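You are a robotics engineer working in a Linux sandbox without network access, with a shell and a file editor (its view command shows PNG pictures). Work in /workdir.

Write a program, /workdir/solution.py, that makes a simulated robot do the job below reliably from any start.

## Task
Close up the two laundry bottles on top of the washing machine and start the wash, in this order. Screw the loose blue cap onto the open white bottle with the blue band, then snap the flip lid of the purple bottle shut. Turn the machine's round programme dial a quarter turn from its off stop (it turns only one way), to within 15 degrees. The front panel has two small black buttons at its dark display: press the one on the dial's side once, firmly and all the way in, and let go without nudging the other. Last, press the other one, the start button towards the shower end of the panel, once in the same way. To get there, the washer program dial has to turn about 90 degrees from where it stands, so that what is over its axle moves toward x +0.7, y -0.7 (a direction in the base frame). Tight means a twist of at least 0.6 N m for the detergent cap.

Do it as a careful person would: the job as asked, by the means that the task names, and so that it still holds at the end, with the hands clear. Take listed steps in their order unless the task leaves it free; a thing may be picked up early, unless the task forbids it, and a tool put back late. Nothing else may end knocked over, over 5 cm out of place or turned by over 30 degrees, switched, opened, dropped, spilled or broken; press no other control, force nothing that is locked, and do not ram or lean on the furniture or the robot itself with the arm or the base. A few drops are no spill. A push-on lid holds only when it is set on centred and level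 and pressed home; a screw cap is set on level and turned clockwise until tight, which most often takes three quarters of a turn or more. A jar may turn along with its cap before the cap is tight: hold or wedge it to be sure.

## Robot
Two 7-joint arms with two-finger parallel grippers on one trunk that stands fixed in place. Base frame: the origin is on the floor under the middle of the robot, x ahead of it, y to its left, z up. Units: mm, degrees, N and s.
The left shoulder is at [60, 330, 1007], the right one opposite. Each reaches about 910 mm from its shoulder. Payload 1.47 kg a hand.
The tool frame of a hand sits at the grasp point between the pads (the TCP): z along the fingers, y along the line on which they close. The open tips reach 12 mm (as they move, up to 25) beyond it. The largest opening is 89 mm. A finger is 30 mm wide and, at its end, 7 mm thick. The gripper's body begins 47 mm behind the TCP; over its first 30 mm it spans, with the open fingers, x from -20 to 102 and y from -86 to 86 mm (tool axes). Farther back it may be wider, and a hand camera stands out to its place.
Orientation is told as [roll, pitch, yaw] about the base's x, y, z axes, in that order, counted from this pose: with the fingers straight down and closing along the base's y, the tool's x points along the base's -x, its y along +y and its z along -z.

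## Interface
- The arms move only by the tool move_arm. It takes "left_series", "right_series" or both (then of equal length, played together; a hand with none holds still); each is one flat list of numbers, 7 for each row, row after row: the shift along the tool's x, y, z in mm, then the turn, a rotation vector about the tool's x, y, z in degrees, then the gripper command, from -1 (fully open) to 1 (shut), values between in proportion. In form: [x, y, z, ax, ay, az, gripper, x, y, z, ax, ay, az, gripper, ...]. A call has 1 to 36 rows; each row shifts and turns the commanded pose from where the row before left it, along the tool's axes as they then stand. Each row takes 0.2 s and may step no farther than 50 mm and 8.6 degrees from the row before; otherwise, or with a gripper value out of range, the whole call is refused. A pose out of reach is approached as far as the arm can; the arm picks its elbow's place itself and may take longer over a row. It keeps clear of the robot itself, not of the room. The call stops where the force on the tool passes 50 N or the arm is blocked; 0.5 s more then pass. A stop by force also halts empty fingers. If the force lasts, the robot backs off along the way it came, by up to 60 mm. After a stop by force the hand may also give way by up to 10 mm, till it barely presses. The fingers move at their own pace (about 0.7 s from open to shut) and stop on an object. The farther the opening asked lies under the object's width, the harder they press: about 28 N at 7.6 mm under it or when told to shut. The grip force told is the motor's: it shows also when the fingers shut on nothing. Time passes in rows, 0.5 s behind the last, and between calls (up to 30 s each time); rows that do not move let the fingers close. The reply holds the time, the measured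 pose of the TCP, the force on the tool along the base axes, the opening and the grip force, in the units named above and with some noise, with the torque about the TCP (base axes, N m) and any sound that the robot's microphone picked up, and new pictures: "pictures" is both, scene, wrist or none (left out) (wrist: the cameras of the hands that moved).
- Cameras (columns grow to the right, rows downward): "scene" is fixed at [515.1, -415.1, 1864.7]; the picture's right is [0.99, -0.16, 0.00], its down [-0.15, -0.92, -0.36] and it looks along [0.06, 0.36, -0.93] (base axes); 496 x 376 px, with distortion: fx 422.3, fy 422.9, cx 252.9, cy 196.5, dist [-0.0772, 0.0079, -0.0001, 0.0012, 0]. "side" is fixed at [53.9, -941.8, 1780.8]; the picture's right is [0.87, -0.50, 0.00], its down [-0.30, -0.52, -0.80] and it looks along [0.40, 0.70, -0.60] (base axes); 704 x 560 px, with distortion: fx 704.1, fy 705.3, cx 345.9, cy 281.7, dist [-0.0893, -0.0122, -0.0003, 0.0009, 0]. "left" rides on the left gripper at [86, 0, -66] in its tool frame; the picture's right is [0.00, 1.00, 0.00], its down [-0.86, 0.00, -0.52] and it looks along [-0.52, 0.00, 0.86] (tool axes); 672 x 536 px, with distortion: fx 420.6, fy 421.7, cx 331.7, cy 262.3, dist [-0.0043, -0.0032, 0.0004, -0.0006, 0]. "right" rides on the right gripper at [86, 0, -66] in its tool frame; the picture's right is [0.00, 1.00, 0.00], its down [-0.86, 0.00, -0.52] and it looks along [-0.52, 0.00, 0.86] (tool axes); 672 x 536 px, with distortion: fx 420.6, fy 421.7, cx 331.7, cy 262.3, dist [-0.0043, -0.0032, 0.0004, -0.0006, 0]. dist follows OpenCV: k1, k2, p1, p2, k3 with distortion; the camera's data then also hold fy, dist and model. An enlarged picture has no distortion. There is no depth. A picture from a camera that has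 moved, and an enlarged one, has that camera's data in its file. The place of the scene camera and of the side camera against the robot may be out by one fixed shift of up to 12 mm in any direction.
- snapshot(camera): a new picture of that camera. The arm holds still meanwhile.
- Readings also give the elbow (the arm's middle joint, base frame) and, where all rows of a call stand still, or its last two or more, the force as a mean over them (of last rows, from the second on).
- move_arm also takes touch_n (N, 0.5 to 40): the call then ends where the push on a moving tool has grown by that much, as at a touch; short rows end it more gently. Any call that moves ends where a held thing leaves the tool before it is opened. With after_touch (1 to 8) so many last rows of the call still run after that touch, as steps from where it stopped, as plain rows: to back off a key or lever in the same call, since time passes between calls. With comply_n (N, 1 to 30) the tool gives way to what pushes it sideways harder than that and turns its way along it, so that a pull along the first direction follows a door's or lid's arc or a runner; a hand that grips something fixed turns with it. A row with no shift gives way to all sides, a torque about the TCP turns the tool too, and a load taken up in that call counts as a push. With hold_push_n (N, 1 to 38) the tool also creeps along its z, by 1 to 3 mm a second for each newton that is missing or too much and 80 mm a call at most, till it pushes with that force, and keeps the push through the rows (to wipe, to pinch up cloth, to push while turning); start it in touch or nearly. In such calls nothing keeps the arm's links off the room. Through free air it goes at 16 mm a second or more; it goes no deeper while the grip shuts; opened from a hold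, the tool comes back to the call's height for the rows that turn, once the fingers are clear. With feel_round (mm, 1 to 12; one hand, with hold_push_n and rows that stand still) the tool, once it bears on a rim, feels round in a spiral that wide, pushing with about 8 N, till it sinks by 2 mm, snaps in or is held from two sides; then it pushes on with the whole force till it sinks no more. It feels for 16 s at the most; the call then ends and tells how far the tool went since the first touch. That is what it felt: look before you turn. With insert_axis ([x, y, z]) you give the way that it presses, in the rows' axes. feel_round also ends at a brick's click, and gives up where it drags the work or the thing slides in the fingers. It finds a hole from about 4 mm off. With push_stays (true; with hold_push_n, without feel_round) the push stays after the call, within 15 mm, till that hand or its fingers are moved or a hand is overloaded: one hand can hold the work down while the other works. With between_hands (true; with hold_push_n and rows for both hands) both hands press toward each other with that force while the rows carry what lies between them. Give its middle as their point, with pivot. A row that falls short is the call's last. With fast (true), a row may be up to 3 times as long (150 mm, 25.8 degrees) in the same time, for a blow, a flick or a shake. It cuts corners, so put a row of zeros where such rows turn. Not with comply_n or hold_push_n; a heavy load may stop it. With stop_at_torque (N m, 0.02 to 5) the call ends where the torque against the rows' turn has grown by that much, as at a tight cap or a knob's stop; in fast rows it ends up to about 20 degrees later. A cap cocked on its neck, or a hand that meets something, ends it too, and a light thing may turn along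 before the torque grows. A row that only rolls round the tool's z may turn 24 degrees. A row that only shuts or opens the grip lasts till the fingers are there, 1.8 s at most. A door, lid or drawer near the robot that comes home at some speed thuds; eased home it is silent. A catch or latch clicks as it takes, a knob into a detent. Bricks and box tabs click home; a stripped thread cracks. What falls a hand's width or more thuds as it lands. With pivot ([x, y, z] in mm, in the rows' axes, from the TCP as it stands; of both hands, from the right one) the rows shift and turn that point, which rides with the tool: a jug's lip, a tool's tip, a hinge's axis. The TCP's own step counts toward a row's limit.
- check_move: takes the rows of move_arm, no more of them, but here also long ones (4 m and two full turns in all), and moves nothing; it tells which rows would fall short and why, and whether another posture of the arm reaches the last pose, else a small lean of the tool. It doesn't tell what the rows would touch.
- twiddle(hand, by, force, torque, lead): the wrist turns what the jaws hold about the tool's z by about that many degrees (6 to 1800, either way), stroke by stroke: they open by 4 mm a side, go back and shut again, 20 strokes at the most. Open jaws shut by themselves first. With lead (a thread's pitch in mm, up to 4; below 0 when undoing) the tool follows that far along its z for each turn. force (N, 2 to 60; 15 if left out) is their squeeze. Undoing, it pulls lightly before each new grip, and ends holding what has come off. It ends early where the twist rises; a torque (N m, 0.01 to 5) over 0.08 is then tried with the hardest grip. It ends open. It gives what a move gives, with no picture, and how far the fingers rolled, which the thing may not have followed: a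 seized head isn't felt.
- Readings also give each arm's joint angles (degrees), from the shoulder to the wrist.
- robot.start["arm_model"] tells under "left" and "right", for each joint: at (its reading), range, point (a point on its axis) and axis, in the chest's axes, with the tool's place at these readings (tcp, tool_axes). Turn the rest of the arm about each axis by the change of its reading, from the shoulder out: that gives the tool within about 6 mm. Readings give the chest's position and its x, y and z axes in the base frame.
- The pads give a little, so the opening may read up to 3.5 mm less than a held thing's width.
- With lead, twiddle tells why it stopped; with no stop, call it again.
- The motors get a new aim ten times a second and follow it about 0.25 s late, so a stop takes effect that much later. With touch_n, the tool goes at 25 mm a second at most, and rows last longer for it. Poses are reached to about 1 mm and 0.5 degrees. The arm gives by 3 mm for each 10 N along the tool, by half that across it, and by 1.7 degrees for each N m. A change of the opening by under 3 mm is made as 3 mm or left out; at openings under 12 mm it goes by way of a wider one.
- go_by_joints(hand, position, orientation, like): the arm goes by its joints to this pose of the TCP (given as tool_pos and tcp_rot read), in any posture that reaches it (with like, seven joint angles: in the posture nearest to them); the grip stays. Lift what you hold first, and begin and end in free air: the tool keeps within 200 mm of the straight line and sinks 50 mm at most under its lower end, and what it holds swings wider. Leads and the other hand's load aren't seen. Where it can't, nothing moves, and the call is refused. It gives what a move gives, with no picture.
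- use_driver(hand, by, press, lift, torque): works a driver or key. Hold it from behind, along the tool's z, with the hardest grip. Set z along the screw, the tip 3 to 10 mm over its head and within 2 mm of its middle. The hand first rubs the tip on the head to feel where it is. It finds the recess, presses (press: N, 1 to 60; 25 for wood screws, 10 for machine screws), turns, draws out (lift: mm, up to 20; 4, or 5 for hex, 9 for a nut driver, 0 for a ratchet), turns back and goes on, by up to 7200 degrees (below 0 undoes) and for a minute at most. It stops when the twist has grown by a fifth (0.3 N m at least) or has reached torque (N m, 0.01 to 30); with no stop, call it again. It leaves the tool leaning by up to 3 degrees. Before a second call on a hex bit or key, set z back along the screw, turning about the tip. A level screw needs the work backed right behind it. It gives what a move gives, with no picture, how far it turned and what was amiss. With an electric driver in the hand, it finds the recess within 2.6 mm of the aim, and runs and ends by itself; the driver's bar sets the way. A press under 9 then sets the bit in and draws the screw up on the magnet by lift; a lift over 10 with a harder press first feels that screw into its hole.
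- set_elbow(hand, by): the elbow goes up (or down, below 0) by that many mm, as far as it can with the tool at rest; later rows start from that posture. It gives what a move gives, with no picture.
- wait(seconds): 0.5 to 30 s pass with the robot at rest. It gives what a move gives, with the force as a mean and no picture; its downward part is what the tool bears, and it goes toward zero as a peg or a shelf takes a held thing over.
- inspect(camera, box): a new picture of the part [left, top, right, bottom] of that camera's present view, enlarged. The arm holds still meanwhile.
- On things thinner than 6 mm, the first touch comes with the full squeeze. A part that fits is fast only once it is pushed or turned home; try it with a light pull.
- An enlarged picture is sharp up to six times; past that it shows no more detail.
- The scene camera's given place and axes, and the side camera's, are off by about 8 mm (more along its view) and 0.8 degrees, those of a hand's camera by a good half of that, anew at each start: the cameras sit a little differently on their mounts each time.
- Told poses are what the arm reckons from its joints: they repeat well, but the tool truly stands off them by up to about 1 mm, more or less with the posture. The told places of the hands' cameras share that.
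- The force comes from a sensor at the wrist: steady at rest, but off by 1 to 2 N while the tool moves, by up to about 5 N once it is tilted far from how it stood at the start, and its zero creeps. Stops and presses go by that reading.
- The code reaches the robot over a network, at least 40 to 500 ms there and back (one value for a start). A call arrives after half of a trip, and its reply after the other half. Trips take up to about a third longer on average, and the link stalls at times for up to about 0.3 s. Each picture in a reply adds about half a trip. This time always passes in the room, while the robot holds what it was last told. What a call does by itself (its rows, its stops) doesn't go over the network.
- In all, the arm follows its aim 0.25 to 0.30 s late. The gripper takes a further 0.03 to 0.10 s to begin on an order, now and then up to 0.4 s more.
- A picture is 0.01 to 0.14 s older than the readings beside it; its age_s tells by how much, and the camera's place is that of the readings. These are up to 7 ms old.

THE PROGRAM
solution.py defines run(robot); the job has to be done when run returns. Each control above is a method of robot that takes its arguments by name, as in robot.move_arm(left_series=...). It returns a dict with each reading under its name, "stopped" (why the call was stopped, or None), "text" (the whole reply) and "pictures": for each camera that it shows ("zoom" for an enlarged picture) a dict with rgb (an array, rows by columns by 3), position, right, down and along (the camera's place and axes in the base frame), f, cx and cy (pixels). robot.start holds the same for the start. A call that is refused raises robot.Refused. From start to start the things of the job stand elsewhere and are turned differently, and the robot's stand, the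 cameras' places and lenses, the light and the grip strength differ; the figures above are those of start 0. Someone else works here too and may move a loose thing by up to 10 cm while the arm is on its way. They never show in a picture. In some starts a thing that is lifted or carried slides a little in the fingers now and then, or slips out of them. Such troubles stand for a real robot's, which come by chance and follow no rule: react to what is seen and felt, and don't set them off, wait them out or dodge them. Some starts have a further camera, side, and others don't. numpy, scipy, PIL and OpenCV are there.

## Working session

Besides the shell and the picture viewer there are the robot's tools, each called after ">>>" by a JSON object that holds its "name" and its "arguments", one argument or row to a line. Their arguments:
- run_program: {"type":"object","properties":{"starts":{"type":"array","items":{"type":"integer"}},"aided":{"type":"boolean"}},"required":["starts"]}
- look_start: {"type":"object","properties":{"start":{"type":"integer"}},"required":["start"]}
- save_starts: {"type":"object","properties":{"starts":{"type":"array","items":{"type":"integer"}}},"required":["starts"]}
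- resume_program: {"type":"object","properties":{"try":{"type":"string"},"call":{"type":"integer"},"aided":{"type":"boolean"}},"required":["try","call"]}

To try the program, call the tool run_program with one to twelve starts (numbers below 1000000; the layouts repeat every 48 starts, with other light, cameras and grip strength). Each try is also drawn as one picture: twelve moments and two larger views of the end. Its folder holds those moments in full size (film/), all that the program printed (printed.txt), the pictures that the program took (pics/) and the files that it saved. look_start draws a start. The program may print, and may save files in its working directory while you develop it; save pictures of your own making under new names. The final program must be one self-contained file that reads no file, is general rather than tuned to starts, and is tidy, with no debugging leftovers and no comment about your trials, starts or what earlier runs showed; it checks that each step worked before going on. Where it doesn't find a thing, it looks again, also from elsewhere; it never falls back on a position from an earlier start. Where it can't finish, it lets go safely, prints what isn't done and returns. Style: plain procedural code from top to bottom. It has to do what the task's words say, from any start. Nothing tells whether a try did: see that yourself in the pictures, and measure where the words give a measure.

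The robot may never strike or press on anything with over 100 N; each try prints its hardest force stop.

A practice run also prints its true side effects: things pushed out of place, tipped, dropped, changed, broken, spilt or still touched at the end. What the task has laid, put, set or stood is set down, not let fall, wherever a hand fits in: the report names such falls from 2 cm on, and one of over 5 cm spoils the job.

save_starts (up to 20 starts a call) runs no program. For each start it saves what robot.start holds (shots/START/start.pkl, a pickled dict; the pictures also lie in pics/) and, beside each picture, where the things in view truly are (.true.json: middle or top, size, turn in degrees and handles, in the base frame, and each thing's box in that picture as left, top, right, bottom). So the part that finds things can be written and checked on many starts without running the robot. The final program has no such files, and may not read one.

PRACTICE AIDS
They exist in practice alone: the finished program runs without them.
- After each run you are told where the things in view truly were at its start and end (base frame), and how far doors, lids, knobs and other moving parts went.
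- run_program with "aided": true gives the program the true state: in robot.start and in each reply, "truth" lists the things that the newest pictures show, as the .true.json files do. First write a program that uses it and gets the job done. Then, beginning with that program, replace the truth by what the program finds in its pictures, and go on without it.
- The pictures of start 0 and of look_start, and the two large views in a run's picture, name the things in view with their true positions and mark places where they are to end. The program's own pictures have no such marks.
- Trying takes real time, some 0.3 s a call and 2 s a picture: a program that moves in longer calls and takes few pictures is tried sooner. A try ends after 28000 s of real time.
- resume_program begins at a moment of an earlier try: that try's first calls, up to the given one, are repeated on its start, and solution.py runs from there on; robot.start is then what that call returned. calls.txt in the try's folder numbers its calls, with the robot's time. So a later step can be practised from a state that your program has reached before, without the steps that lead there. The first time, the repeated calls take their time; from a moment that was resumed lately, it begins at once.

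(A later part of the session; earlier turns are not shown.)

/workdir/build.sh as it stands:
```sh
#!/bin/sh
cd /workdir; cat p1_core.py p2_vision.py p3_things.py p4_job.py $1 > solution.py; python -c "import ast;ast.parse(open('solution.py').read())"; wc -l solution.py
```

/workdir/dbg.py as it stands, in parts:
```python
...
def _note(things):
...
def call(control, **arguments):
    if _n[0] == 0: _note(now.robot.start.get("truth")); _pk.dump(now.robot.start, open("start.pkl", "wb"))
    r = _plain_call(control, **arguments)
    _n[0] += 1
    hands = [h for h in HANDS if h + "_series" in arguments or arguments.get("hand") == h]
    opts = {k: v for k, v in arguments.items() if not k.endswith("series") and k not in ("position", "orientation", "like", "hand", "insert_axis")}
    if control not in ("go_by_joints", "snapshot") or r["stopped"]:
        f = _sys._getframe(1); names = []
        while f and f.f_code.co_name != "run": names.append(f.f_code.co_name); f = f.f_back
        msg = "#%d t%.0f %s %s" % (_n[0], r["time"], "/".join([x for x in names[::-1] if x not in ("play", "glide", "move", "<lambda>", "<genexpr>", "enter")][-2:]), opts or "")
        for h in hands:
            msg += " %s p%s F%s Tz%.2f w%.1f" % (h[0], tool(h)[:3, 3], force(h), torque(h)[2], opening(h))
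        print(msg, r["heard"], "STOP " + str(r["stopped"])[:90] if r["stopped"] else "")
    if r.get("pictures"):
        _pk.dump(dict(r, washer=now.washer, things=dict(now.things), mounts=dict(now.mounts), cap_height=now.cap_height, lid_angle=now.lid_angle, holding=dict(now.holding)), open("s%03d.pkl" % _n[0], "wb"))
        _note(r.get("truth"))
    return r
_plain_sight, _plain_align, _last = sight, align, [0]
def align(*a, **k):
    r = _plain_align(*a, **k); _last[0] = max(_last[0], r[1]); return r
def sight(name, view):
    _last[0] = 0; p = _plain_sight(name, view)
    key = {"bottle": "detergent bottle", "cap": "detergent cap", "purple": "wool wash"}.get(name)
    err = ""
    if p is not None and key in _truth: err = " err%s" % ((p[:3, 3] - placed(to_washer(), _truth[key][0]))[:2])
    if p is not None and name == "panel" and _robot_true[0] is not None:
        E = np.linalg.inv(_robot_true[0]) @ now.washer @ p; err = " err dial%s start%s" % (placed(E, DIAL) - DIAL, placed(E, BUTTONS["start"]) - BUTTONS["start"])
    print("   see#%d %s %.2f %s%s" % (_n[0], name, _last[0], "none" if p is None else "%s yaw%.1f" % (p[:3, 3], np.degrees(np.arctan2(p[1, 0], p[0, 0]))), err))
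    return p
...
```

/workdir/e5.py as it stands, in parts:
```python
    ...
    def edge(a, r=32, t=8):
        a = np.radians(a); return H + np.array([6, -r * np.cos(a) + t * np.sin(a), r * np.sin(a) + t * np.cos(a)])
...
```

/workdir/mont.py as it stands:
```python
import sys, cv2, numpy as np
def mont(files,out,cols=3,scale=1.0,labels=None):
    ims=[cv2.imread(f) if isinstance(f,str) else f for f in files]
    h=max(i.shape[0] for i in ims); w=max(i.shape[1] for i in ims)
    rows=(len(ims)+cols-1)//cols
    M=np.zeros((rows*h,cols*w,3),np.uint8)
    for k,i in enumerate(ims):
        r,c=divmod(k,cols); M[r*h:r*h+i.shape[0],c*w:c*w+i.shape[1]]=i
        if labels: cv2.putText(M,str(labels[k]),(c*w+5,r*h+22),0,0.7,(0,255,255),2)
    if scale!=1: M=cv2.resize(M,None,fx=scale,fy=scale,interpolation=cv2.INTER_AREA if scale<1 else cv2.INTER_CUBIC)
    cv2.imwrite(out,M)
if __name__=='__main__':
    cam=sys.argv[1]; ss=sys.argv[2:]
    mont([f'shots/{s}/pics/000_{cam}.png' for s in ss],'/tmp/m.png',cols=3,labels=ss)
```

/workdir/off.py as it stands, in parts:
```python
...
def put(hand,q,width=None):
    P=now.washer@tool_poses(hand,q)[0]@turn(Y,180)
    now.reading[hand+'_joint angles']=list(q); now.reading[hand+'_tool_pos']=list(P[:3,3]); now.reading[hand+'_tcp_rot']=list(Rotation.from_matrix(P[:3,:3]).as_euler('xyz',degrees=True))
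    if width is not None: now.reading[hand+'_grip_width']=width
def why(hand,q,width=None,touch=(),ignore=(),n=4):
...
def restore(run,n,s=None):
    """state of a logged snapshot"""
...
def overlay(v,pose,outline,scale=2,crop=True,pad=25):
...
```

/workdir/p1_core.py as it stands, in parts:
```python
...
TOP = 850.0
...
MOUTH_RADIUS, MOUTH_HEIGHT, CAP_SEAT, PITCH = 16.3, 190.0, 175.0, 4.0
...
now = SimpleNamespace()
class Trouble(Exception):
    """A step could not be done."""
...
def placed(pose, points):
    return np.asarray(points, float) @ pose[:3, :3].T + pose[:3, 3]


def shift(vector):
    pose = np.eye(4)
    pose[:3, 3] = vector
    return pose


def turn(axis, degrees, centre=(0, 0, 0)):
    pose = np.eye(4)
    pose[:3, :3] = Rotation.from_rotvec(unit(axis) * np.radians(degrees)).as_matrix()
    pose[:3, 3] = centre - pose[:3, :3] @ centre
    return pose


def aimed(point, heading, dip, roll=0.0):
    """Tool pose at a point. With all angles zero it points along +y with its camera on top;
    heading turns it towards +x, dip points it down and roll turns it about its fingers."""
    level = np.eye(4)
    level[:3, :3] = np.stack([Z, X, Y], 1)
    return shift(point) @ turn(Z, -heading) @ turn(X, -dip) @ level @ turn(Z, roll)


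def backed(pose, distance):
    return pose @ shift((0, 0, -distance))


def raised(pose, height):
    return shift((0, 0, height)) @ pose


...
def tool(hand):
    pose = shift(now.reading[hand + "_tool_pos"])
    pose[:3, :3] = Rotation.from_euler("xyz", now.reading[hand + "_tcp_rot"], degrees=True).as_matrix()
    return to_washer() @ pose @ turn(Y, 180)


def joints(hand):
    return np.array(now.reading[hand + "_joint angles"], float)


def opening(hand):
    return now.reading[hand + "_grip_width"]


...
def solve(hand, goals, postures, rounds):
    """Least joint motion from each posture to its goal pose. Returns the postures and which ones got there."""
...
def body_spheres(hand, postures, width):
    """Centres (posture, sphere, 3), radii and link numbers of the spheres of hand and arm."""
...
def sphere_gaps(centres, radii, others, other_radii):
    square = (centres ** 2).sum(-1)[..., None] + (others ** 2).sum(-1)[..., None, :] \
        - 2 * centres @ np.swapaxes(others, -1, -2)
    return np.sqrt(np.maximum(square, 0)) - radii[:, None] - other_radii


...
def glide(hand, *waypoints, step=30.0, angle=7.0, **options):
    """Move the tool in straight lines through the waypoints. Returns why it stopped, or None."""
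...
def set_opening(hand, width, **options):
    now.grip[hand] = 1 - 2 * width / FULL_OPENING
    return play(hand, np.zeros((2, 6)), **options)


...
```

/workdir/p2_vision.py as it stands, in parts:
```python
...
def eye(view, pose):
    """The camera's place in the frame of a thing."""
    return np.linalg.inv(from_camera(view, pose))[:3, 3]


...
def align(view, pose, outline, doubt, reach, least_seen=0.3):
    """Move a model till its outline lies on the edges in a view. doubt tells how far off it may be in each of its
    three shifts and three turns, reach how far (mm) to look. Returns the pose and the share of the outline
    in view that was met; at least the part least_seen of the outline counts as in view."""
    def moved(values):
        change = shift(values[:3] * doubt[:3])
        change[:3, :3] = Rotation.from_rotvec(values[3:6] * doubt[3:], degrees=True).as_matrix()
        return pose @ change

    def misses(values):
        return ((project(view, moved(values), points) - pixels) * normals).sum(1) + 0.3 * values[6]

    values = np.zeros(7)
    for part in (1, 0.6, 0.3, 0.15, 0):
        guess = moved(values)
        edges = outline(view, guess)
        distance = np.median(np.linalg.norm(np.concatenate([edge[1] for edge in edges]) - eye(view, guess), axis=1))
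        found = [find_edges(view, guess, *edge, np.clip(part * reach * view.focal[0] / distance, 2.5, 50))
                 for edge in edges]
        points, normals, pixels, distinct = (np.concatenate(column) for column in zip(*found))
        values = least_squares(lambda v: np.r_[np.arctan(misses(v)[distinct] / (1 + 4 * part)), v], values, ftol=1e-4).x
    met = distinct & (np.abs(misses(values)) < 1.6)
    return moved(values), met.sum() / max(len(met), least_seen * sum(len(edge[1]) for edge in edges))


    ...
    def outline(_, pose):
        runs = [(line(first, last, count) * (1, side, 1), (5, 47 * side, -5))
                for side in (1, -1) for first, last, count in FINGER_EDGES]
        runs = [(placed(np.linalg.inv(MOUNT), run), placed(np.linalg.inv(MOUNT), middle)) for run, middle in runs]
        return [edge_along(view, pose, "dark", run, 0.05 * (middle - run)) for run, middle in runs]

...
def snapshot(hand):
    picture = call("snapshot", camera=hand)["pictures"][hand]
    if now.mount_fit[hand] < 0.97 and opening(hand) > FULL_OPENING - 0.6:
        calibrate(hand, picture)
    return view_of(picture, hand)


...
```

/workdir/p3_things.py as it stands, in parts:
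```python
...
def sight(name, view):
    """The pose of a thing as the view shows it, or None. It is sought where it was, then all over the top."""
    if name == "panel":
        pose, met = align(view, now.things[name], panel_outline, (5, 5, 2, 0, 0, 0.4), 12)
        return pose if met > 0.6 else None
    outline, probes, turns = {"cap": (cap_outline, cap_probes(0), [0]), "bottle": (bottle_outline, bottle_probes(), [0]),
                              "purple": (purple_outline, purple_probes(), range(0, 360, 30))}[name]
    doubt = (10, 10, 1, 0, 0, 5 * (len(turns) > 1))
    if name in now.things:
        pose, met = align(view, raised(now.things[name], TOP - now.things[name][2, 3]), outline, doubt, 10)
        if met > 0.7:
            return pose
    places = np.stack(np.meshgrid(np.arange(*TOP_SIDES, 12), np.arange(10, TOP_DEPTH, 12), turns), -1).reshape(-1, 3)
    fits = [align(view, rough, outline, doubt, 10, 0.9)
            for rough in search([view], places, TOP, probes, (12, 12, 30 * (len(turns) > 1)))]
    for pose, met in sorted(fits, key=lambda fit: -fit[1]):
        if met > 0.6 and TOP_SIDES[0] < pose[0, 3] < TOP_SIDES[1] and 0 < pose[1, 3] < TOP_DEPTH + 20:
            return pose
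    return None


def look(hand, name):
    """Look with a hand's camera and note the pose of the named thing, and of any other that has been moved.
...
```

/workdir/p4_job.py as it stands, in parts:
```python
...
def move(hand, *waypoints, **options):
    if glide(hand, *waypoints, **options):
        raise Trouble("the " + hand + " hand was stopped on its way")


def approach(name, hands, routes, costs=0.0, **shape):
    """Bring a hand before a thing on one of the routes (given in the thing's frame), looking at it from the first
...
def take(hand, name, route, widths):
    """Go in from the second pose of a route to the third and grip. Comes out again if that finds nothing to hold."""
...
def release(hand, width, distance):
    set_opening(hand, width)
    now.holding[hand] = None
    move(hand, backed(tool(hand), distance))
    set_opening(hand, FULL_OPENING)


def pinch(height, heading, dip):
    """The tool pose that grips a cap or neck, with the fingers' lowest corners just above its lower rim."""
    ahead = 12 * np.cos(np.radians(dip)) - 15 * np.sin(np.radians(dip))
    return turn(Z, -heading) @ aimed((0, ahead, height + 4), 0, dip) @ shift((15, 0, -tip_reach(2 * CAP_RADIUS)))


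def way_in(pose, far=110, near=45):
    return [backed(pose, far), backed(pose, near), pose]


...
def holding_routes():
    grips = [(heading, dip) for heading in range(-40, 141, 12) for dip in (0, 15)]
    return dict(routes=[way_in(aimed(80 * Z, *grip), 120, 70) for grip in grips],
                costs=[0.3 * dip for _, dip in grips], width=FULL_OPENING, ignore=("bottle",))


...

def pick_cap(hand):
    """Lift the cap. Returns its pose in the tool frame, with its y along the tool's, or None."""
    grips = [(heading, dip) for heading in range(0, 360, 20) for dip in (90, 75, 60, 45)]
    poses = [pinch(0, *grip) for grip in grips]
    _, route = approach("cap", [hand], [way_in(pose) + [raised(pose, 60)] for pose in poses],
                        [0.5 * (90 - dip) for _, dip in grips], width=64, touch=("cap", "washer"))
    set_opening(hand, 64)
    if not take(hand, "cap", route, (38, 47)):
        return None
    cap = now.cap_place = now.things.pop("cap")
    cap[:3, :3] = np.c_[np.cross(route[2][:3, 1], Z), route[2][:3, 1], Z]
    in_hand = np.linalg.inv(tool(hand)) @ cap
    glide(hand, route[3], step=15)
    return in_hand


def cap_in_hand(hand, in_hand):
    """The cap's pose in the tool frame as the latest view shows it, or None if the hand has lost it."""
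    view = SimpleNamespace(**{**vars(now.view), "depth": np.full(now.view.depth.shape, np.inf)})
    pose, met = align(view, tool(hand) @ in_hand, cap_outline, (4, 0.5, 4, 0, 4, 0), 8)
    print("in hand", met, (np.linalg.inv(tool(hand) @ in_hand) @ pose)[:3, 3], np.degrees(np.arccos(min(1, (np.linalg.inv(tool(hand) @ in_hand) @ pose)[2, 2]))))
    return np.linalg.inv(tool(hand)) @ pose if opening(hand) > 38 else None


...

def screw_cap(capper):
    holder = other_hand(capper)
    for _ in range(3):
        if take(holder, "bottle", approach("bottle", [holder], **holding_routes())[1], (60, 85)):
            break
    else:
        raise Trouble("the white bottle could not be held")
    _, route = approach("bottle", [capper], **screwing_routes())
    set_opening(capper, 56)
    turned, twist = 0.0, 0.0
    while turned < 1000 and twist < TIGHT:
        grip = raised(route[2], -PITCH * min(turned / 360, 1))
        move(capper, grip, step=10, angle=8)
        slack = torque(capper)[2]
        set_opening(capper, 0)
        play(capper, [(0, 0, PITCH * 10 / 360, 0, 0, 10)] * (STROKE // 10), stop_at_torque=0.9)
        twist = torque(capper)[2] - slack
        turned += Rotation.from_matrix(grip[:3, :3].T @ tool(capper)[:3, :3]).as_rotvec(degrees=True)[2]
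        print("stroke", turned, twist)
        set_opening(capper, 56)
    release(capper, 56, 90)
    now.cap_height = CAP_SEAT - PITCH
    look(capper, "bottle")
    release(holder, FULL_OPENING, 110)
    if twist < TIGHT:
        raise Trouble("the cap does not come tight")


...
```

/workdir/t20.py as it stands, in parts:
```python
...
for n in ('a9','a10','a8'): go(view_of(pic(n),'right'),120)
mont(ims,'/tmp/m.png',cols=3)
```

>>> {"name": "run_program", "arguments": {
  "starts": [14],
  "aided": true
}}

```text
start 14: the program crashed; ended at 15 s after 8 calls; force stops 0; side effects: none; picture: runs/015_start14/film.png
truly, at the start (base frame, mm): detergent bottle middle [504.0, 40.0, 945.0], turned 19.0 degrees; wool wash flip lid middle [737.0, -97.0, 1098.0], turned to 120.0 degrees (shut 0.0, open 150.0); washer program dial middle [519.0, -184.0, 783.0], turned to 0.0 degrees (shut 0.0, open 310.0); washer temperature button middle [625.0, -269.0, 758.0], slid to -0.0 (shut 0.0, open 3.0); washer start button middle [705.0, -348.0, 758.0], slid to -0.0 (shut 0.0, open 3.0); toilet roll middle [750.0, 212.0, 1172.0], turned -72.0 degrees; detergent cap middle [566.0, -71.0, 861.0], turned -135.0 degrees; toilet roll middle [757.0, 205.0, 1027.0], turned -41.0 degrees; wool wash middle [714.0, -120.0, 966.0], turned -45.0 degrees; toilet roll middle [854.0, 117.0, 1172.0], turned -25.0 degrees; left tall cabinet door middle [667.0, 184.0, 1586.0], turned to 0.0 degrees (shut 0.0, open 105.0); toilet roll middle [844.0, 128.0, 1027.0], turned 53.0 degrees
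truly, at the end (base frame, mm): detergent bottle middle [504.0, 40.0, 945.0], turned 19.0 degrees; wool wash flip lid middle [737.0, -97.0, 1098.0], turned to 120.0 degrees (shut 0.0, open 150.0); washer program dial middle [519.0, -184.0, 783.0], turned to 0.0 degrees (shut 0.0, open 310.0); washer temperature button middle [625.0, -269.0, 758.0], slid to -0.0 (shut 0.0, open 3.0); washer start button middle [705.0, -348.0, 758.0], slid to -0.0 (shut 0.0, open 3.0); detergent cap middle [566.0, -71.0, 861.0], turned -135.0 degrees; wool wash middle [714.0, -120.0, 966.0], turned -45.0 degrees; detergent drawer middle [444.0, 40.0, 764.0], slid to 0.0 (shut 0.0, open 170.0); scent bead jar middle [866.0, -124.0, 917.0], turned -135.0 degrees; jar lid middle [866.0, -124.0, 991.0], turned -135.0 degrees; toilet roll middle [839.0, 126.0, 929.0], turned 6.0 degrees; toilet roll middle [760.0, 211.0, 929.0], turned -88.0 degrees; toilet roll middle [757.0, 205.0, 1027.0], turned -41.0 degrees; toilet roll middle [844.0, 128.0, 1027.0], turned 53.0 degrees; toilet roll middle [920.0, 43.0, 929.0], turned 100.0 degrees; toilet roll middle [667.0, 299.0, 929.0], turned -135.0 degrees
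truly, parts that move: wool wash flip lid turns from 0 (shut) to 150 (open) degrees: 120 at the start, 120 to 120 on the way, 120 at the end; washer program dial turns from 0 (shut) to 310 (open) degrees: 0 at the start, 0 to 0 on the way, 0 at the end; washer temperature button slides from 0 (shut) to 3 (open) mm: -0 at the start, -0 to -0 on the way, -0 at the end; washer start button slides from 0 (shut) to 3 (open) mm: -0 at the start, -0 to -0 on the way, -0 at the end; left tall cabinet door turns from 0 (shut) to 105 (open) degrees: 0 at the start, 0 to 0 on the way, 0 at the end; detergent drawer slides from 0 (shut) to 170 (open) mm: 0 at the start, 0 to 0 on the way, 0 at the end
  return _methods._mean(a, axis=axis, dtype=dtype,
  ret = ret.dtype.type(ret / rcount)
Traceback (most recent call last):
  File "solution.py", line 1241, in run
    step()
    ~~~~^^
  File "solution.py", line 1132, in cap_white_bottle
    if set_cap_on(capper):
       ~~~~~~~~~~^^^^^^^^
  File "solution.py", line 1080, in set_cap_on
    in_hand = pick_cap(hand)
  File "solution.py", line 1058, in pick_cap
    _, route = approach("cap", [hand], [way_in(pose) + [raised(pose, 60)] for pose in poses],
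               ~~~~~~~~^^^^^^^^^^^^^^^^^^^^^^^^^^^^^^^^^^^^^^^^^^^^^^^^^^^^^^^^^^^^^^^^^^^^^^
  File "solution.py", line 928, in approach
    seen = look(hand, name)
  File "solution.py", line 859, in look
    seen = {each: sight(each, now.view) for each in {*now.things} - {"panel"} | {name}}
                  ~~~~~^^^^^^^^^^^^^^^^
  File "solution.py", line 1290, in sight
    _last[0] = 0; p = _plain_sight(name, view)
                      ~~~~~~~~~~~~^^^^^^^^^^^^
  File "solution.py", line 847, in sight
    fits = [align(view, rough, outline, doubt, 10, 0.9)
            ~~~~~^^^^^^^^^^^^^^^^^^^^^^^^^^^^^^^^^^^^^^
  File "solution.py", line 1288, in align
    r = _plain_align(*a, **k); _last[0] = max(_last[0], r[1]); return r
  File "solution.py", line 677, in align
    found = [find_edges(view, guess, *edge, np.clip(part * reach * view.focal[0] / distance, 2.5, 50))
             ~~~~~~~~~~^^^^^^^^^^^^^^^^^^^^^^^^^^^^^^^^^^^^^^^^^^^^^^^^^^^^^^^^^^^^^^^^^^^^^^^^^^^^^^^
  File "solution.py", line 649, in find_edges
    points, normals, offsets = points[visible], normals[visible], np.arange(-reach - 1, reach + 1.1, 0.25)
                                                                  ~~~~~~~~~^^^^^^^^^^^^^^^^^^^^^^^^^^^^^^^
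ValueError: arange: cannot compute length
```

```bash
cd /workdir && wc -l p*.py && python - <<'EOF'
s=open('p2_vision.py').read()
s=s.replace('''        distance = np.median(np.linalg.norm(np.concatenate([edge[1] for edge in edges]) - eye(view, guess), axis=1))
''','''        distance = np.median([300, *(np.linalg.norm(point - eye(view, guess)) for edge in edges for point in edge[1][::5])])
''')
s=s.replace('''        edges = outline(view, guess)
        distance = np.median([300, *(np.linalg.norm(point - eye(view, guess)) for edge in edges for point in edge[1][::5])])
''','''        edges, camera = outline(view, guess), eye(view, guess)
        distance = np.median(np.concatenate([[300], *(np.linalg.norm(edge[1] - camera, axis=1) for edge in edges)]))
''')
open('p2_vision.py','w').write(s)
EOF
./build.sh dbg.py; cat runs/015*/printed.txt | head -20 | cut -c1-200
```

```text
  508 p1_core.py
  248 p2_vision.py
  152 p3_things.py
  338 p4_job.py
 1246 total
1307 solution.py
#1 t6 go_to/go_to  r p[ -39.4 -217.5 1332.4] F[-0.1 -0.5  0.8] Tz-0.02 w88.8  
   go right True head10 dip29 gap95 res38 score43 calls1 cpu0.1
   see#2 bottle 0.83 [-171.6  129.1  849.5] yaw0.0 err[3.2 4.4]
   see#2 cap 1.00 [-48.2  95.9 849.8] yaw0.0 err[4.1 5.6]
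   see#2 purple 0.97 [ 91.7 166.8 850.4] yaw-0.4 err[5. 6.]
washer err [5.4 5.6 0. ] -0.17 {'left': np.float64(0.81), 'right': np.float64(0.99)}
   go left True head-120 dip90 gap25 res27 score40 calls3 cpu0.1
   see#6 cap 1.00 [-51.8  91.5 848.7] yaw0.0 err[0.6 1.1]
   see#6 bottle 1.00 [-173.9  126.1  849.3] yaw0.0 err[0.9 1.5]
   see#6 purple 0.12 none
#7 t14 pick_cap/approach  l p[-51.7  91.7 922. ] F[-0.3 -0.   0.2] Tz0.00 w88.8  
   see#8 cap 0.98 [-51.9  91.3 847.5] yaw0.0 err[0.4 1. ]
   see#8 bottle 0.98 [-174.1  124.9  850.1] yaw0.0 err[0.7 0.2]
numpy/_core/fromnumeric.py:3860: RuntimeWarning: Mean of empty slice.
  return _methods._mean(a, axis=axis, dtype=dtype,
numpy/_core/_methods.py:144: RuntimeWarning: invalid value encountered in scalar divide
  ret = ret.dtype.type(ret / rcount)
Traceback (most recent call last):
```

>>> {"name": "run_program", "arguments": {
  "starts": [14],
  "aided": true
}}

```text
start 14: the program ran to its end; ended at 57 s after 32 calls; force stops 0; side effects: detergent is still touched; picture: runs/016_start14/film.png
truly, at the start (base frame, mm): detergent bottle middle [504.0, 40.0, 945.0], turned 19.0 degrees; wool wash flip lid middle [737.0, -97.0, 1098.0], turned to 120.0 degrees (shut 0.0, open 150.0); washer program dial middle [519.0, -184.0, 783.0], turned to 0.0 degrees (shut 0.0, open 310.0); washer temperature button middle [625.0, -269.0, 758.0], slid to -0.0 (shut 0.0, open 3.0); washer start button middle [705.0, -348.0, 758.0], slid to -0.0 (shut 0.0, open 3.0); toilet roll middle [750.0, 212.0, 1172.0], turned -72.0 degrees; detergent cap middle [566.0, -71.0, 861.0], turned -135.0 degrees; toilet roll middle [757.0, 205.0, 1027.0], turned -41.0 degrees; wool wash middle [714.0, -120.0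, 966.0], turned -45.0 degrees; toilet roll middle [854.0, 117.0, 1172.0], turned -25.0 degrees; left tall cabinet door middle [667.0, 184.0, 1586.0], turned to 0.0 degrees (shut 0.0, open 105.0); toilet roll middle [844.0, 128.0, 1027.0], turned 53.0 degrees
truly, at the end (base frame, mm): detergent bottle middle [501.0, 43.0, 945.0], turned 15.0 degrees; wool wash flip lid middle [737.0, -97.0, 1098.0], turned to 120.0 degrees (shut 0.0, open 150.0); washer program dial middle [519.0, -184.0, 783.0], turned to 0.0 degrees (shut 0.0, open 310.0); washer temperature button middle [625.0, -269.0, 758.0], slid to -0.0 (shut 0.0, open 3.0); washer start button middle [705.0, -348.0, 758.0], slid to -0.0 (shut 0.0, open 3.0); detergent cap middle [501.0, 43.0, 1036.0], turned -122.0 degrees; detergent drawer middle [444.0, 40.0, 764.0], slid to 0.0 (shut 0.0, open 170.0); wool wash middle [714.0, -120.0, 966.0], turned -45.0 degrees; toilet roll middle [750.0, 212.0, 1172.0], turned -72.0 degrees; toilet roll middle [667.0, 299.0, 929.0], turned -135.0 degrees; toilet roll middle [760.0, 211.0, 929.0], turned -88.0 degrees; toilet roll middle [757.0, 205.0, 1027.0], turned -41.0 degrees; toilet roll middle [839.0, 126.0, 929.0], turned 6.0 degrees; toilet roll middle [854.0, 117.0, 1172.0], turned -25.0 degrees; toilet roll middle [844.0, 128.0, 1027.0], turned 53.0 degrees; scent bead jar middle [866.0, -124.0, 917.0], turned -135.0 degrees
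truly, parts that move: wool wash flip lid turns from 0 (shut) to 150 (open) degrees: 120 at the start, 120 to 120 on the way, 120 at the end; washer program dial turns from 0 (shut) to 310 (open) degrees: 0 at the start, 0 to 0 on the way, 0 at the end; washer temperature button slides from 0 (shut) to 3 (open) mm: -0 at the start, -0 to -0 on the way, -0 at the end; washer start button slides from 0 (shut) to 3 (open) mm: -0 at the start, -0 to -0 on the way, -0 at the end; left tall cabinet door turns from 0 (shut) to 105 (open) degrees: 0 at the start, 0 to 0 on the way, 0 at the end; detergent drawer slides from 0 (shut) to 170 (open) mm: 0 at the start, 0 to 0 on the way, 0 at the end
ide
  return moved(values), met.sum() / max(len(met), least_seen * sum(len(edge[1]) for edge in edges))
   see#8 purple 0.00 none
   see#8 bottle 1.00 [-174.   125.2  850. ] yaw0.0 err[0.7 0.4]
#9 t19 pick_cap/set_opening  l p[-52.   91.7 920.3] F[ 0.  -0.1  0. ] Tz-0.01 w64.1  
#10 t21 pick_cap/take {'touch_n': 6} l p[-52.1  91.7 875.8] F[-0.1 -0.1  0.3] Tz0.01 w64.1  
#11 t23 take/set_opening  l p[-52.1  91.7 876. ] F[0.  0.  0.4] Tz0.00 w42.8  
#12 t24 set_cap_on/pick_cap  l p[-51.9  91.  934.7] F[ 0.2  0.1 -0.3] Tz0.00 w42.8  
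   go left True head135 dip90 gap18 res32 score36 calls5 cpu0.2
   TRUE cap[-173.  129. 1162.][-120.0, 0]
   see#18 purple 1.00 [ 87.4 161.3 849.9] yaw-0.7 err[0.6 0.5]
   see#18 bottle 0.65 [-174.5  125.9  849.8] yaw0.0 err[0.3 1.1]
#19 t33 set_cap_on/approach  l p[-174.9  126.7 1158.7] F[-0.1 -0.   0.1] Tz-0.01 w42.8  
   TRUE cap[-176.  125. 1143.][-120.0, 0]
   see#20 purple 0.89 [ 87.2 161.2 850. ] yaw-1.0 err[0.3 0.4]
   see#20 bottle 0.67 [-174.4  126.   849.6] yaw0.0 err[0.3 1.2]
in hand 0.9 [ 0.9 -0.1 -1. ] 1.512782281018751
#21 t36 cap_white_bottle/set_cap_on  l p[-174.3  124.8 1079.4] F[ 0.1 -0.1  0.2] Tz0.00 w42.8  
#22 t40 cap_white_bottle/set_cap_on {'touch_n': 4} l p[-175.   126.5 1051.6] F[-0.6 -0.2  1.8] Tz0.00 w42.8  
cap height 172.03541461259704
#23 t41 release/set_opening  l p[-174.9  126.6 1050.7] F[-0.1 -0.1  0. ] Tz-0.01 w63.6  
#24 t43 set_cap_on/release  l p[-174.   128.8 1140.7] F[-0.1  0.1  0.4] Tz-0.01 w63.6  
#25 t44 release/set_opening  l p[-174.2  129.4 1140.5] F[-0.1  0.1  0. ] Tz0.00 w88.8  
   TRUE bottle[-180.  123.  945.][17.0, 0] cap[-180.  123. 1036.][-120.0, 0]
   see#26 purple 0.21 none
   see#26 bottle 0.71 [-178.5  123.6  848.6] yaw0.0 err[1.2 1. ]
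#27 t50 go_to/go_to  r p[-123.3   21.3  959.2] F[ 0.  -0.3  1.6] Tz-0.02 w88.8  
   go right True head-28 dip15 gap36 res25 score36 calls1 cpu0.1
   see#28 purple 0.04 none
   see#28 bottle 0.98 [-178.4  124.8  848.9] yaw0.0 err[1.2 2.2]
#29 t52 screw_cap/approach  r p[-147.1   64.9  946.6] F[0.1 0.  1.7] Tz0.01 w88.8  
   see#30 purple 0.04 none
   see#30 bottle 0.95 [-178.3  124.3  848.5] yaw0.0 err[1.4 1.6]
#31 t56 screw_cap/take {'touch_n': 6} r p[-177.9  123.3  929.4] F[ 0.1 -0.6  1.4] Tz0.00 w88.8  
#32 t57 take/set_opening  r p[-178.   123.   929.8] F[ 0.4 -0.7  1.8] Tz0.04 w73.9  
Stopped: the arms find no clear way there
Not done: screw the cap on; shut the flip lid; turn the dial; press the temperature button; press the start button
```

```bash
cd /workdir && python - <<'EOF'
s=open('dbg.py').read()
s=s.replace('''        _note(r.get("truth"))
    return r''','''    _note(r.get("truth"))
    return r''')
s=s.replace('''    print("   see#%d''','''    if p is not None or _last[0] > 0.4: print("   see#%d''')
open('dbg.py','w').write(s)
s=open('p2_vision.py').read()
s=s.replace("met.sum() / max(len(met), least_seen * sum(len(edge[1]) for edge in edges))","met.sum() / max(len(met), least_seen * sum(len(edge[1]) for edge in edges), 20)")
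open('p2_vision.py','w').write(s)
s=open('p3_things.py').read()
s=s.replace('''        pose, met = align(view, raised(now.things[name], TOP - now.things[name][2, 3]), outline, doubt, 10)
        if met > 0.7:
            return pose
''','''        pose, met = align(view, now.things[name], outline, doubt, 10)
        if met > 0.7:
            return raised(pose, TOP - pose[2, 3])
''').replace('''TOP_DEPTH + 20:
            return pose''','''TOP_DEPTH + 20:
            return raised(pose, TOP - pose[2, 3])''')
open('p3_things.py','w').write(s)
s=open('p4_job.py').read()
s=s.replace("for dip in (0, 15)]\n    return dict(routes=[way_in(aimed(80 * Z, *grip), 120, 70) for grip in grips],\n                costs=[0.3 * dip for _, dip in grips]","for dip in (0, 6)]\n    return dict(routes=[way_in(aimed((80 - dip) * Z, heading, dip), 120, 70) for heading, dip in grips],\n                costs=[0.3 * dip for _, dip in grips]")
a=s.index("def pick_cap("); b=s.index("def screw_cap")
s=s[:a]+'''def cap_in_hand(hand, guess, doubt):
    """The cap's pose in the tool frame as the latest view shows it, and how well it fits."""
    view = SimpleNamespace(**{**vars(now.view), "depth": np.full(now.view.depth.shape, np.inf)})
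    pose, met = align(view, tool(hand) @ guess, cap_outline, doubt, 8)
    print("in hand", round(met, 2), (np.linalg.inv(tool(hand) @ guess) @ pose)[:3, 3], np.round(np.degrees(np.arcsin((np.linalg.inv(tool(hand) @ guess) @ pose)[0, 2])), 1))
    return np.linalg.inv(tool(hand)) @ pose, met


def pick_cap(hand):
    """Lift the cap. Returns its pose in the tool frame, with its y along the tool's, or None."""
    grips = [(heading, dip) for heading in range(0, 360, 20) for dip in (90, 75, 60, 45)]
    poses = [pinch(0, *grip) for grip in grips]
    _, route = approach("cap", [hand], [way_in(pose) + [raised(pose, 60)] for pose in poses],
                        [0.5 * (90 - dip) for _, dip in grips], width=64, touch=("cap", "washer"))
    set_opening(hand, 64)
    if not take(hand, "cap", route, (38, 47)):
        return None
    cap = now.cap_place = now.things.pop("cap")
    cap[:3, :3] = np.c_[np.cross(route[2][:3, 1], Z), route[2][:3, 1], Z]
    in_hand = np.linalg.inv(tool(hand)) @ cap
    in_hand[1, 3] = 0
    now.view = snapshot(hand)
    cap_in_hand(hand, in_hand, (4, 1, 0, 0, 0, 0))
    cap_in_hand(hand, in_hand, (4, 1, 4, 0, 4, 0))
    glide(hand, route[3], step=15)
    return in_hand


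def set_cap_on(hand):
    """Fetch the cap and set it on the bottle's neck. Returns whether it sits there."""
    in_hand = pick_cap(hand)
    if in_hand is None:
        return False
    poses = [turn(Z, angle) @ raised(np.linalg.inv(in_hand), MOUTH_HEIGHT) for angle in range(0, 360, 15)]
    _, route = approach("bottle", [hand], [[backed(pose, 110), backed(pose, 90), raised(pose, 10), raised(pose, -15)]
                                           for pose in poses], touch=("bottle",))
    cap_in_hand(hand, in_hand, (4, 1, 0, 0, 0, 0))
    cap_in_hand(hand, in_hand, (4, 1, 4, 0, 4, 0))
    if opening(hand) > 38:
        move(hand, route[2], step=15)
        glide(hand, raised(route[3], -4), step=2, touch_n=4)
        height = (tool(hand) @ in_hand)[2, 3] - TOP
        print("cap height", height)
        if height > CAP_SEAT + 6:
            raise Trouble("cap on rim")
        now.cap_height = CAP_SEAT
        release(hand, 64, 90)
        return look(hand, "bottle")
    raise Trouble("cap lost")


'''+s[b:]
open('p4_job.py','w').write(s)
EOF
./build.sh dbg.py; cat > lg.sh <<'EOF'
#!/bin/sh
# lg.sh RUN [grep pattern]
cat /workdir/runs/$1*/printed.txt | grep -E -e "${2:-.}" | grep -v "set_opening" | cut -c1-${3:-170}
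EOF
chmod +x lg.sh
```

```text
1311 solution.py
```

>>> {"name": "run_program", "arguments": {
  "starts": [14],
  "aided": true
}}

```text
start 14: the program ran to its end; ended at 60 s after 37 calls; force stops 0; side effects: detergent is still touched; picture: runs/017_start14/film.png
truly, at the start (base frame, mm): detergent bottle middle [504.0, 40.0, 945.0], turned 19.0 degrees; wool wash flip lid middle [737.0, -97.0, 1098.0], turned to 120.0 degrees (shut 0.0, open 150.0); washer program dial middle [519.0, -184.0, 783.0], turned to 0.0 degrees (shut 0.0, open 310.0); washer temperature button middle [625.0, -269.0, 758.0], slid to -0.0 (shut 0.0, open 3.0); washer start button middle [705.0, -348.0, 758.0], slid to -0.0 (shut 0.0, open 3.0); toilet roll middle [750.0, 212.0, 1172.0], turned -72.0 degrees; detergent cap middle [566.0, -71.0, 861.0], turned -135.0 degrees; toilet roll middle [757.0, 205.0, 1027.0], turned -41.0 degrees; wool wash middle [714.0, -120.0, 966.0], turned -45.0 degrees; toilet roll middle [854.0, 117.0, 1172.0], turned -25.0 degrees; left tall cabinet door middle [667.0, 184.0, 1586.0], turned to 0.0 degrees (shut 0.0, open 105.0); toilet roll middle [844.0, 128.0, 1027.0], turned 53.0 degrees
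truly, at the end (base frame, mm): detergent bottle middle [503.0, 40.0, 945.0], turned 18.0 degrees; wool wash flip lid middle [737.0, -97.0, 1098.0], turned to 120.0 degrees (shut 0.0, open 150.0); washer program dial middle [519.0, -184.0, 783.0], turned to 0.0 degrees (shut 0.0, open 310.0); washer temperature button middle [625.0, -269.0, 758.0], slid to -0.0 (shut 0.0, open 3.0); washer start button middle [705.0, -348.0, 758.0], slid to -0.0 (shut 0.0, open 3.0); detergent cap middle [503.0, 40.0, 1036.0], turned -121.0 degrees; detergent drawer middle [444.0, 40.0, 764.0], slid to 0.0 (shut 0.0, open 170.0); wool wash middle [714.0, -120.0, 966.0], turned -45.0 degrees; toilet roll middle [750.0, 212.0, 1172.0], turned -72.0 degrees; toilet roll middle [667.0, 299.0, 929.0], turned -135.0 degrees; toilet roll middle [760.0, 211.0, 929.0], turned -88.0 degrees; toilet roll middle [757.0, 205.0, 1027.0], turned -41.0 degrees; toilet roll middle [839.0, 126.0, 929.0], turned 6.0 degrees; toilet roll middle [854.0, 117.0, 1172.0], turned -25.0 degrees; toilet roll middle [844.0, 128.0, 1027.0], turned 53.0 degrees; scent bead jar middle [866.0, -124.0, 917.0], turned -135.0 degrees
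truly, parts that move: wool wash flip lid turns from 0 (shut) to 150 (open) degrees: 120 at the start, 120 to 120 on the way, 120 at the end; washer program dial turns from 0 (shut) to 310 (open) degrees: 0 at the start, 0 to 0 on the way, 0 at the end; washer temperature button slides from 0 (shut) to 3 (open) mm: -0 at the start, -0 to -0 on the way, -0 at the end; washer start button slides from 0 (shut) to 3 (open) mm: -0 at the start, -0 to -0 on the way, -0 at the end; left tall cabinet door turns from 0 (shut) to 105 (open) degrees: 0 at the start, 0 to 0 on the way, 0 at the end; detergent drawer slides from 0 (shut) to 170 (open) mm: 0 at the start, 0 to 0 on the way, 0 at the end
proach  l p[-171.8  129.3 1176.5] F[0.1 0.  0.1] Tz0.00 w42.8  
   TRUE cap[-173.  127. 1160.][-120.0, 0]
   see#21 purple 1.00 [ 88.2 161.5 850. ] yaw-1.2 err[1.4 0.8]
   see#21 bottle 0.67 [-174.4  125.7  850. ] yaw0.0 err[0.4 1.1]
#22 t35 go_to/go_to  l p[-173.6  125.8 1177.6] F[ 0.1  0.1 -0.3] Tz0.00 w42.8  
   TRUE cap[-175.  125. 1161.][-121.0, 0]
   go left True head45 dip90 gap17 res32 score37 calls1 cpu0.0
   see#23 purple 1.00 [ 88.  161.7 850. ] yaw-0.8 err[1.2 1. ]
   see#23 bottle 0.68 [-174.4  126.   850. ] yaw0.0 err[0.4 1.4]
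#24 t36 set_cap_on/approach  l p[-174.3  126.4 1158.8] F[-0.1 -0.2  0.3] Tz0.00 w42.8  
   TRUE cap[-175.  125. 1142.][-121.0, 0]
   TRUE cap[-175.  125. 1141.][-121.0, 0]
   see#25 purple 0.86 [ 87.1 161.5 850. ] yaw-0.7 err[0.3 0.7]
   see#25 bottle 0.67 [-174.6  125.9  850. ] yaw0.0 err[0.2 1.2]
in hand 0.47 [-1.2 -0.4  0. ] -0.0
in hand 0.85 [ 1.3  0.2 -3.3] -0.8
#26 t39 cap_white_bottle/set_cap_on  l p[-173.9  126.6 1077.4] F[-0.2 -0.1  0.3] Tz0.00 w42.8  
   TRUE cap[-175.  125. 1061.][-120.0, 0]
#27 t43 cap_white_bottle/set_cap_on {'touch_n': 4} l p[-174.5  126.2 1053. ] F[-0.6 -0.4  0.3] Tz0.00 w42.8  STOP stopped in row 15 (left hand): the force on the tool changed by as much as was asked; the 
   TRUE bottle[-176.  125.  945.][19.0, 0] cap[-175.  124. 1036.][-121.0, 0]
cap height 175.40180351097501
#28 t45 release/set_opening  l p[-174.5  126.2 1053.1] F[-0.1 -0.3  0. ] Tz0.00 w63.6  
   TRUE cap[-176.  125. 1036.][-121.0, 0]
#29 t46 set_cap_on/release  l p[-174.2  125.9 1142.3] F[ 0.   0.  -0.3] Tz0.00 w63.6  
#30 t48 release/set_opening  l p[-174.4  126.4 1142.5] F[-0.1 -0.2 -0.1] Tz-0.01 w88.8  
   see#31 bottle 0.72 [-175.3  125.4  850. ] yaw0.0 err[0.9 0.7]
#32 t53 go_to/go_to  r p[-99.5  34.2 935.9] F[0.1 0.7 1.9] Tz0.09 w88.8  
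   go right True head-40 dip6 gap15 res27 score27 calls1 cpu0.1
   see#33 bottle 0.98 [-175.8  127.2  850. ] yaw0.0 err[0.4 2.5]
#34 t54 screw_cap/approach  r p[-129.6   73.4  931.2] F[0.1 0.3 1.8] Tz0.04 w88.8  
   see#35 bottle 0.93 [-175.8  126.7  850. ] yaw0.0 err[0.4 2. ]
#36 t58 screw_cap/take {'touch_n': 6} r p[-176.8  126.5  923.9] F[0.2 0.8 2. ] Tz0.10 w88.8  
#37 t60 take/set_opening  r p[-177.2  126.6  924.4] F[0.1 0.8 2.4] Tz0.10 w70.3  
   TRUE bottle[-175.  124.  945.][18.0, 0] cap[-175.  124. 1036.][-121.0, 0]
Stopped: the arms find no clear way there
Not done: screw the cap on; shut the flip lid; turn the dial; press the temperature button; press the start button
```

```bash
cd /workdir && export OMP_NUM_THREADS=1 OPENBLAS_NUM_THREADS=1 && ./lg.sh 017 | head -24; cat > t24.py <<'EOF'
from off import *
v=restore('017',35); now.holding['right']='bottle'
R=holding_routes(); q,ok=solve('right',shift((-176.8,126.5,924))@aimed((0,0,0),-40,6),joints('right')[None],30); put('right',q[0],70)
print(why('left',joints('left'),64))
g=now.things['bottle']@pinch(CAP_SEAT,45,90); q,ok=solve('left',g,joints('left')[None],30); print(ok,q,why('left',q[0],64,touch=('bottle',)))
c,r,l=body_spheres('left',q,64); oc,orr,ol=body_spheres('right',joints('right')[None],70); G=sphere_gaps(c,r,oc[0],orr)[0]; i,j=np.unravel_index(G.argmin(),G.shape); print(G.min(),c[0,i],r[i],oc[0,j],orr[j])
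ims=[]
for n,o in ((8,'cap'),(12,'hand'),(25,'hand'),(25,'bottle'),(31,'bottle'),(35,'bottle')):
    v=restore('017',n)
    if o=='hand':
        v.depth[:]=1e5; t=tool('left'); P=t@shift((0,0,27.6))@turn(Y,180); P,m=align(v,P,cap_outline,(4,1,4,0,4,0),8); print(m,placed(np.linalg.inv(t),P[:3,3])); im=overlay(v,P,cap_outline,2)
    else: f={'cap':cap_outline,'bottle':bottle_outline}[o]; P,m=align(v,now.things[o],f,(10,10,1,0,0,0),10); print(m,P[:3,3]); im=overlay(v,P,f,2)
    k=min(1,560/im.shape[0],480/im.shape[1]); ims.append(cv2.resize(im,None,fx=k,fy=k,interpolation=cv2.INTER_AREA))
mont(ims,'/tmp/m.png',cols=3)
EOF
python t24.py
```

```text
#1 t6 go_to/go_to  r p[ -39.4 -217.4 1331.9] F[ 0.3 -0.4  0.9] Tz0.01 w88.8  
   go right True head10 dip29 gap95 res38 score43 calls1 cpu0.1
   see#2 bottle 0.86 [-171.7  129.3  850. ] yaw0.0 err[3.1 4.6]
   see#2 cap 1.00 [-48.1  95.9 850. ] yaw0.0 err[4.3 5.6]
   see#2 purple 0.94 [ 91.7 166.8 850. ] yaw-0.8 err[4.9 6.1]
washer err [5.4 5.6 0. ] -0.17 {'left': np.float64(0.81), 'right': np.float64(0.99)}
   go left True head-120 dip90 gap25 res27 score40 calls3 cpu0.2
   see#6 bottle 0.95 [-174.   126.1  850. ] yaw0.0 err[0.8 1.4]
   see#6 cap 1.00 [-52.1  91.6 850. ] yaw0.0 err[0.3 1.2]
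#7 t17 pick_cap/approach  l p[-51.9  91.9 922.5] F[ 0.   0.  -0.2] Tz0.00 w88.8  
   see#8 bottle 0.60 none
   see#8 cap 0.98 [-51.8  91.4 850. ] yaw0.0 err[0.5 1. ]
#10 t22 pick_cap/take {'touch_n': 6} l p[-51.6  91.9 877.3] F[ 0.1 -0.1  0.1] Tz-0.01 w64.1  
in hand 0.78 [-1.7 -0.5  0. ] 0.0
in hand 0.78 [ 0.9 -0.  -3. ] -1.2
#13 t25 set_cap_on/pick_cap  l p[-51.6  90.8 937.6] F[ 0.1  0.1 -0.5] Tz0.01 w42.8  
   TRUE cap[-53.  90. 921.][-135.0, 0]
   TRUE cap[-60.  73. 996.][-139.0, 3]
   TRUE cap[ -78.   52. 1065.][-143.0, 7]
   TRUE cap[-105.   84. 1097.][-135.0, 4]
   TRUE cap[-138.  109. 1129.][-128.0, 2]
   TRUE cap[-172.  129. 1161.][-120.0, 0]
   go left True head45 dip90 gap17 res32 score35 calls5 cpu0.2
   TRUE cap[-173.  128. 1162.][-120.0, 0]
[(63.5, 'other', 4, 6), (67.8, 'bottle', 12, 6), (98.8, 'self2'), (120.0, 'bottle', 8, 6)]
[False] [[ -21.2   67.8  113.1   83.8  -67.7  113.9 -170. ]] [(4.4, 'other', 0, 6), (20.6, 'bottle', 16, 6), (43.9, 'shelves', 49, 3), (67.6, 'bottle', 16, 6)]
19.385887833962485 [-177.3   91.9 1040. ] 7.0 [-133.1   74.3 1023.7] 24.0
0.9833333333333333 [-51.8  91.4 847.5]
0.7833333333333333 [-0.4 -0.1 30.5]
0.85 [-0.9  0.2 31. ]
0.6666666666666666 [-174.6  125.9  849.7]
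0.7211538461538461 [-175.3  125.4  848.6]
0.9318181818181818 [-175.8  126.7  848.4]
```

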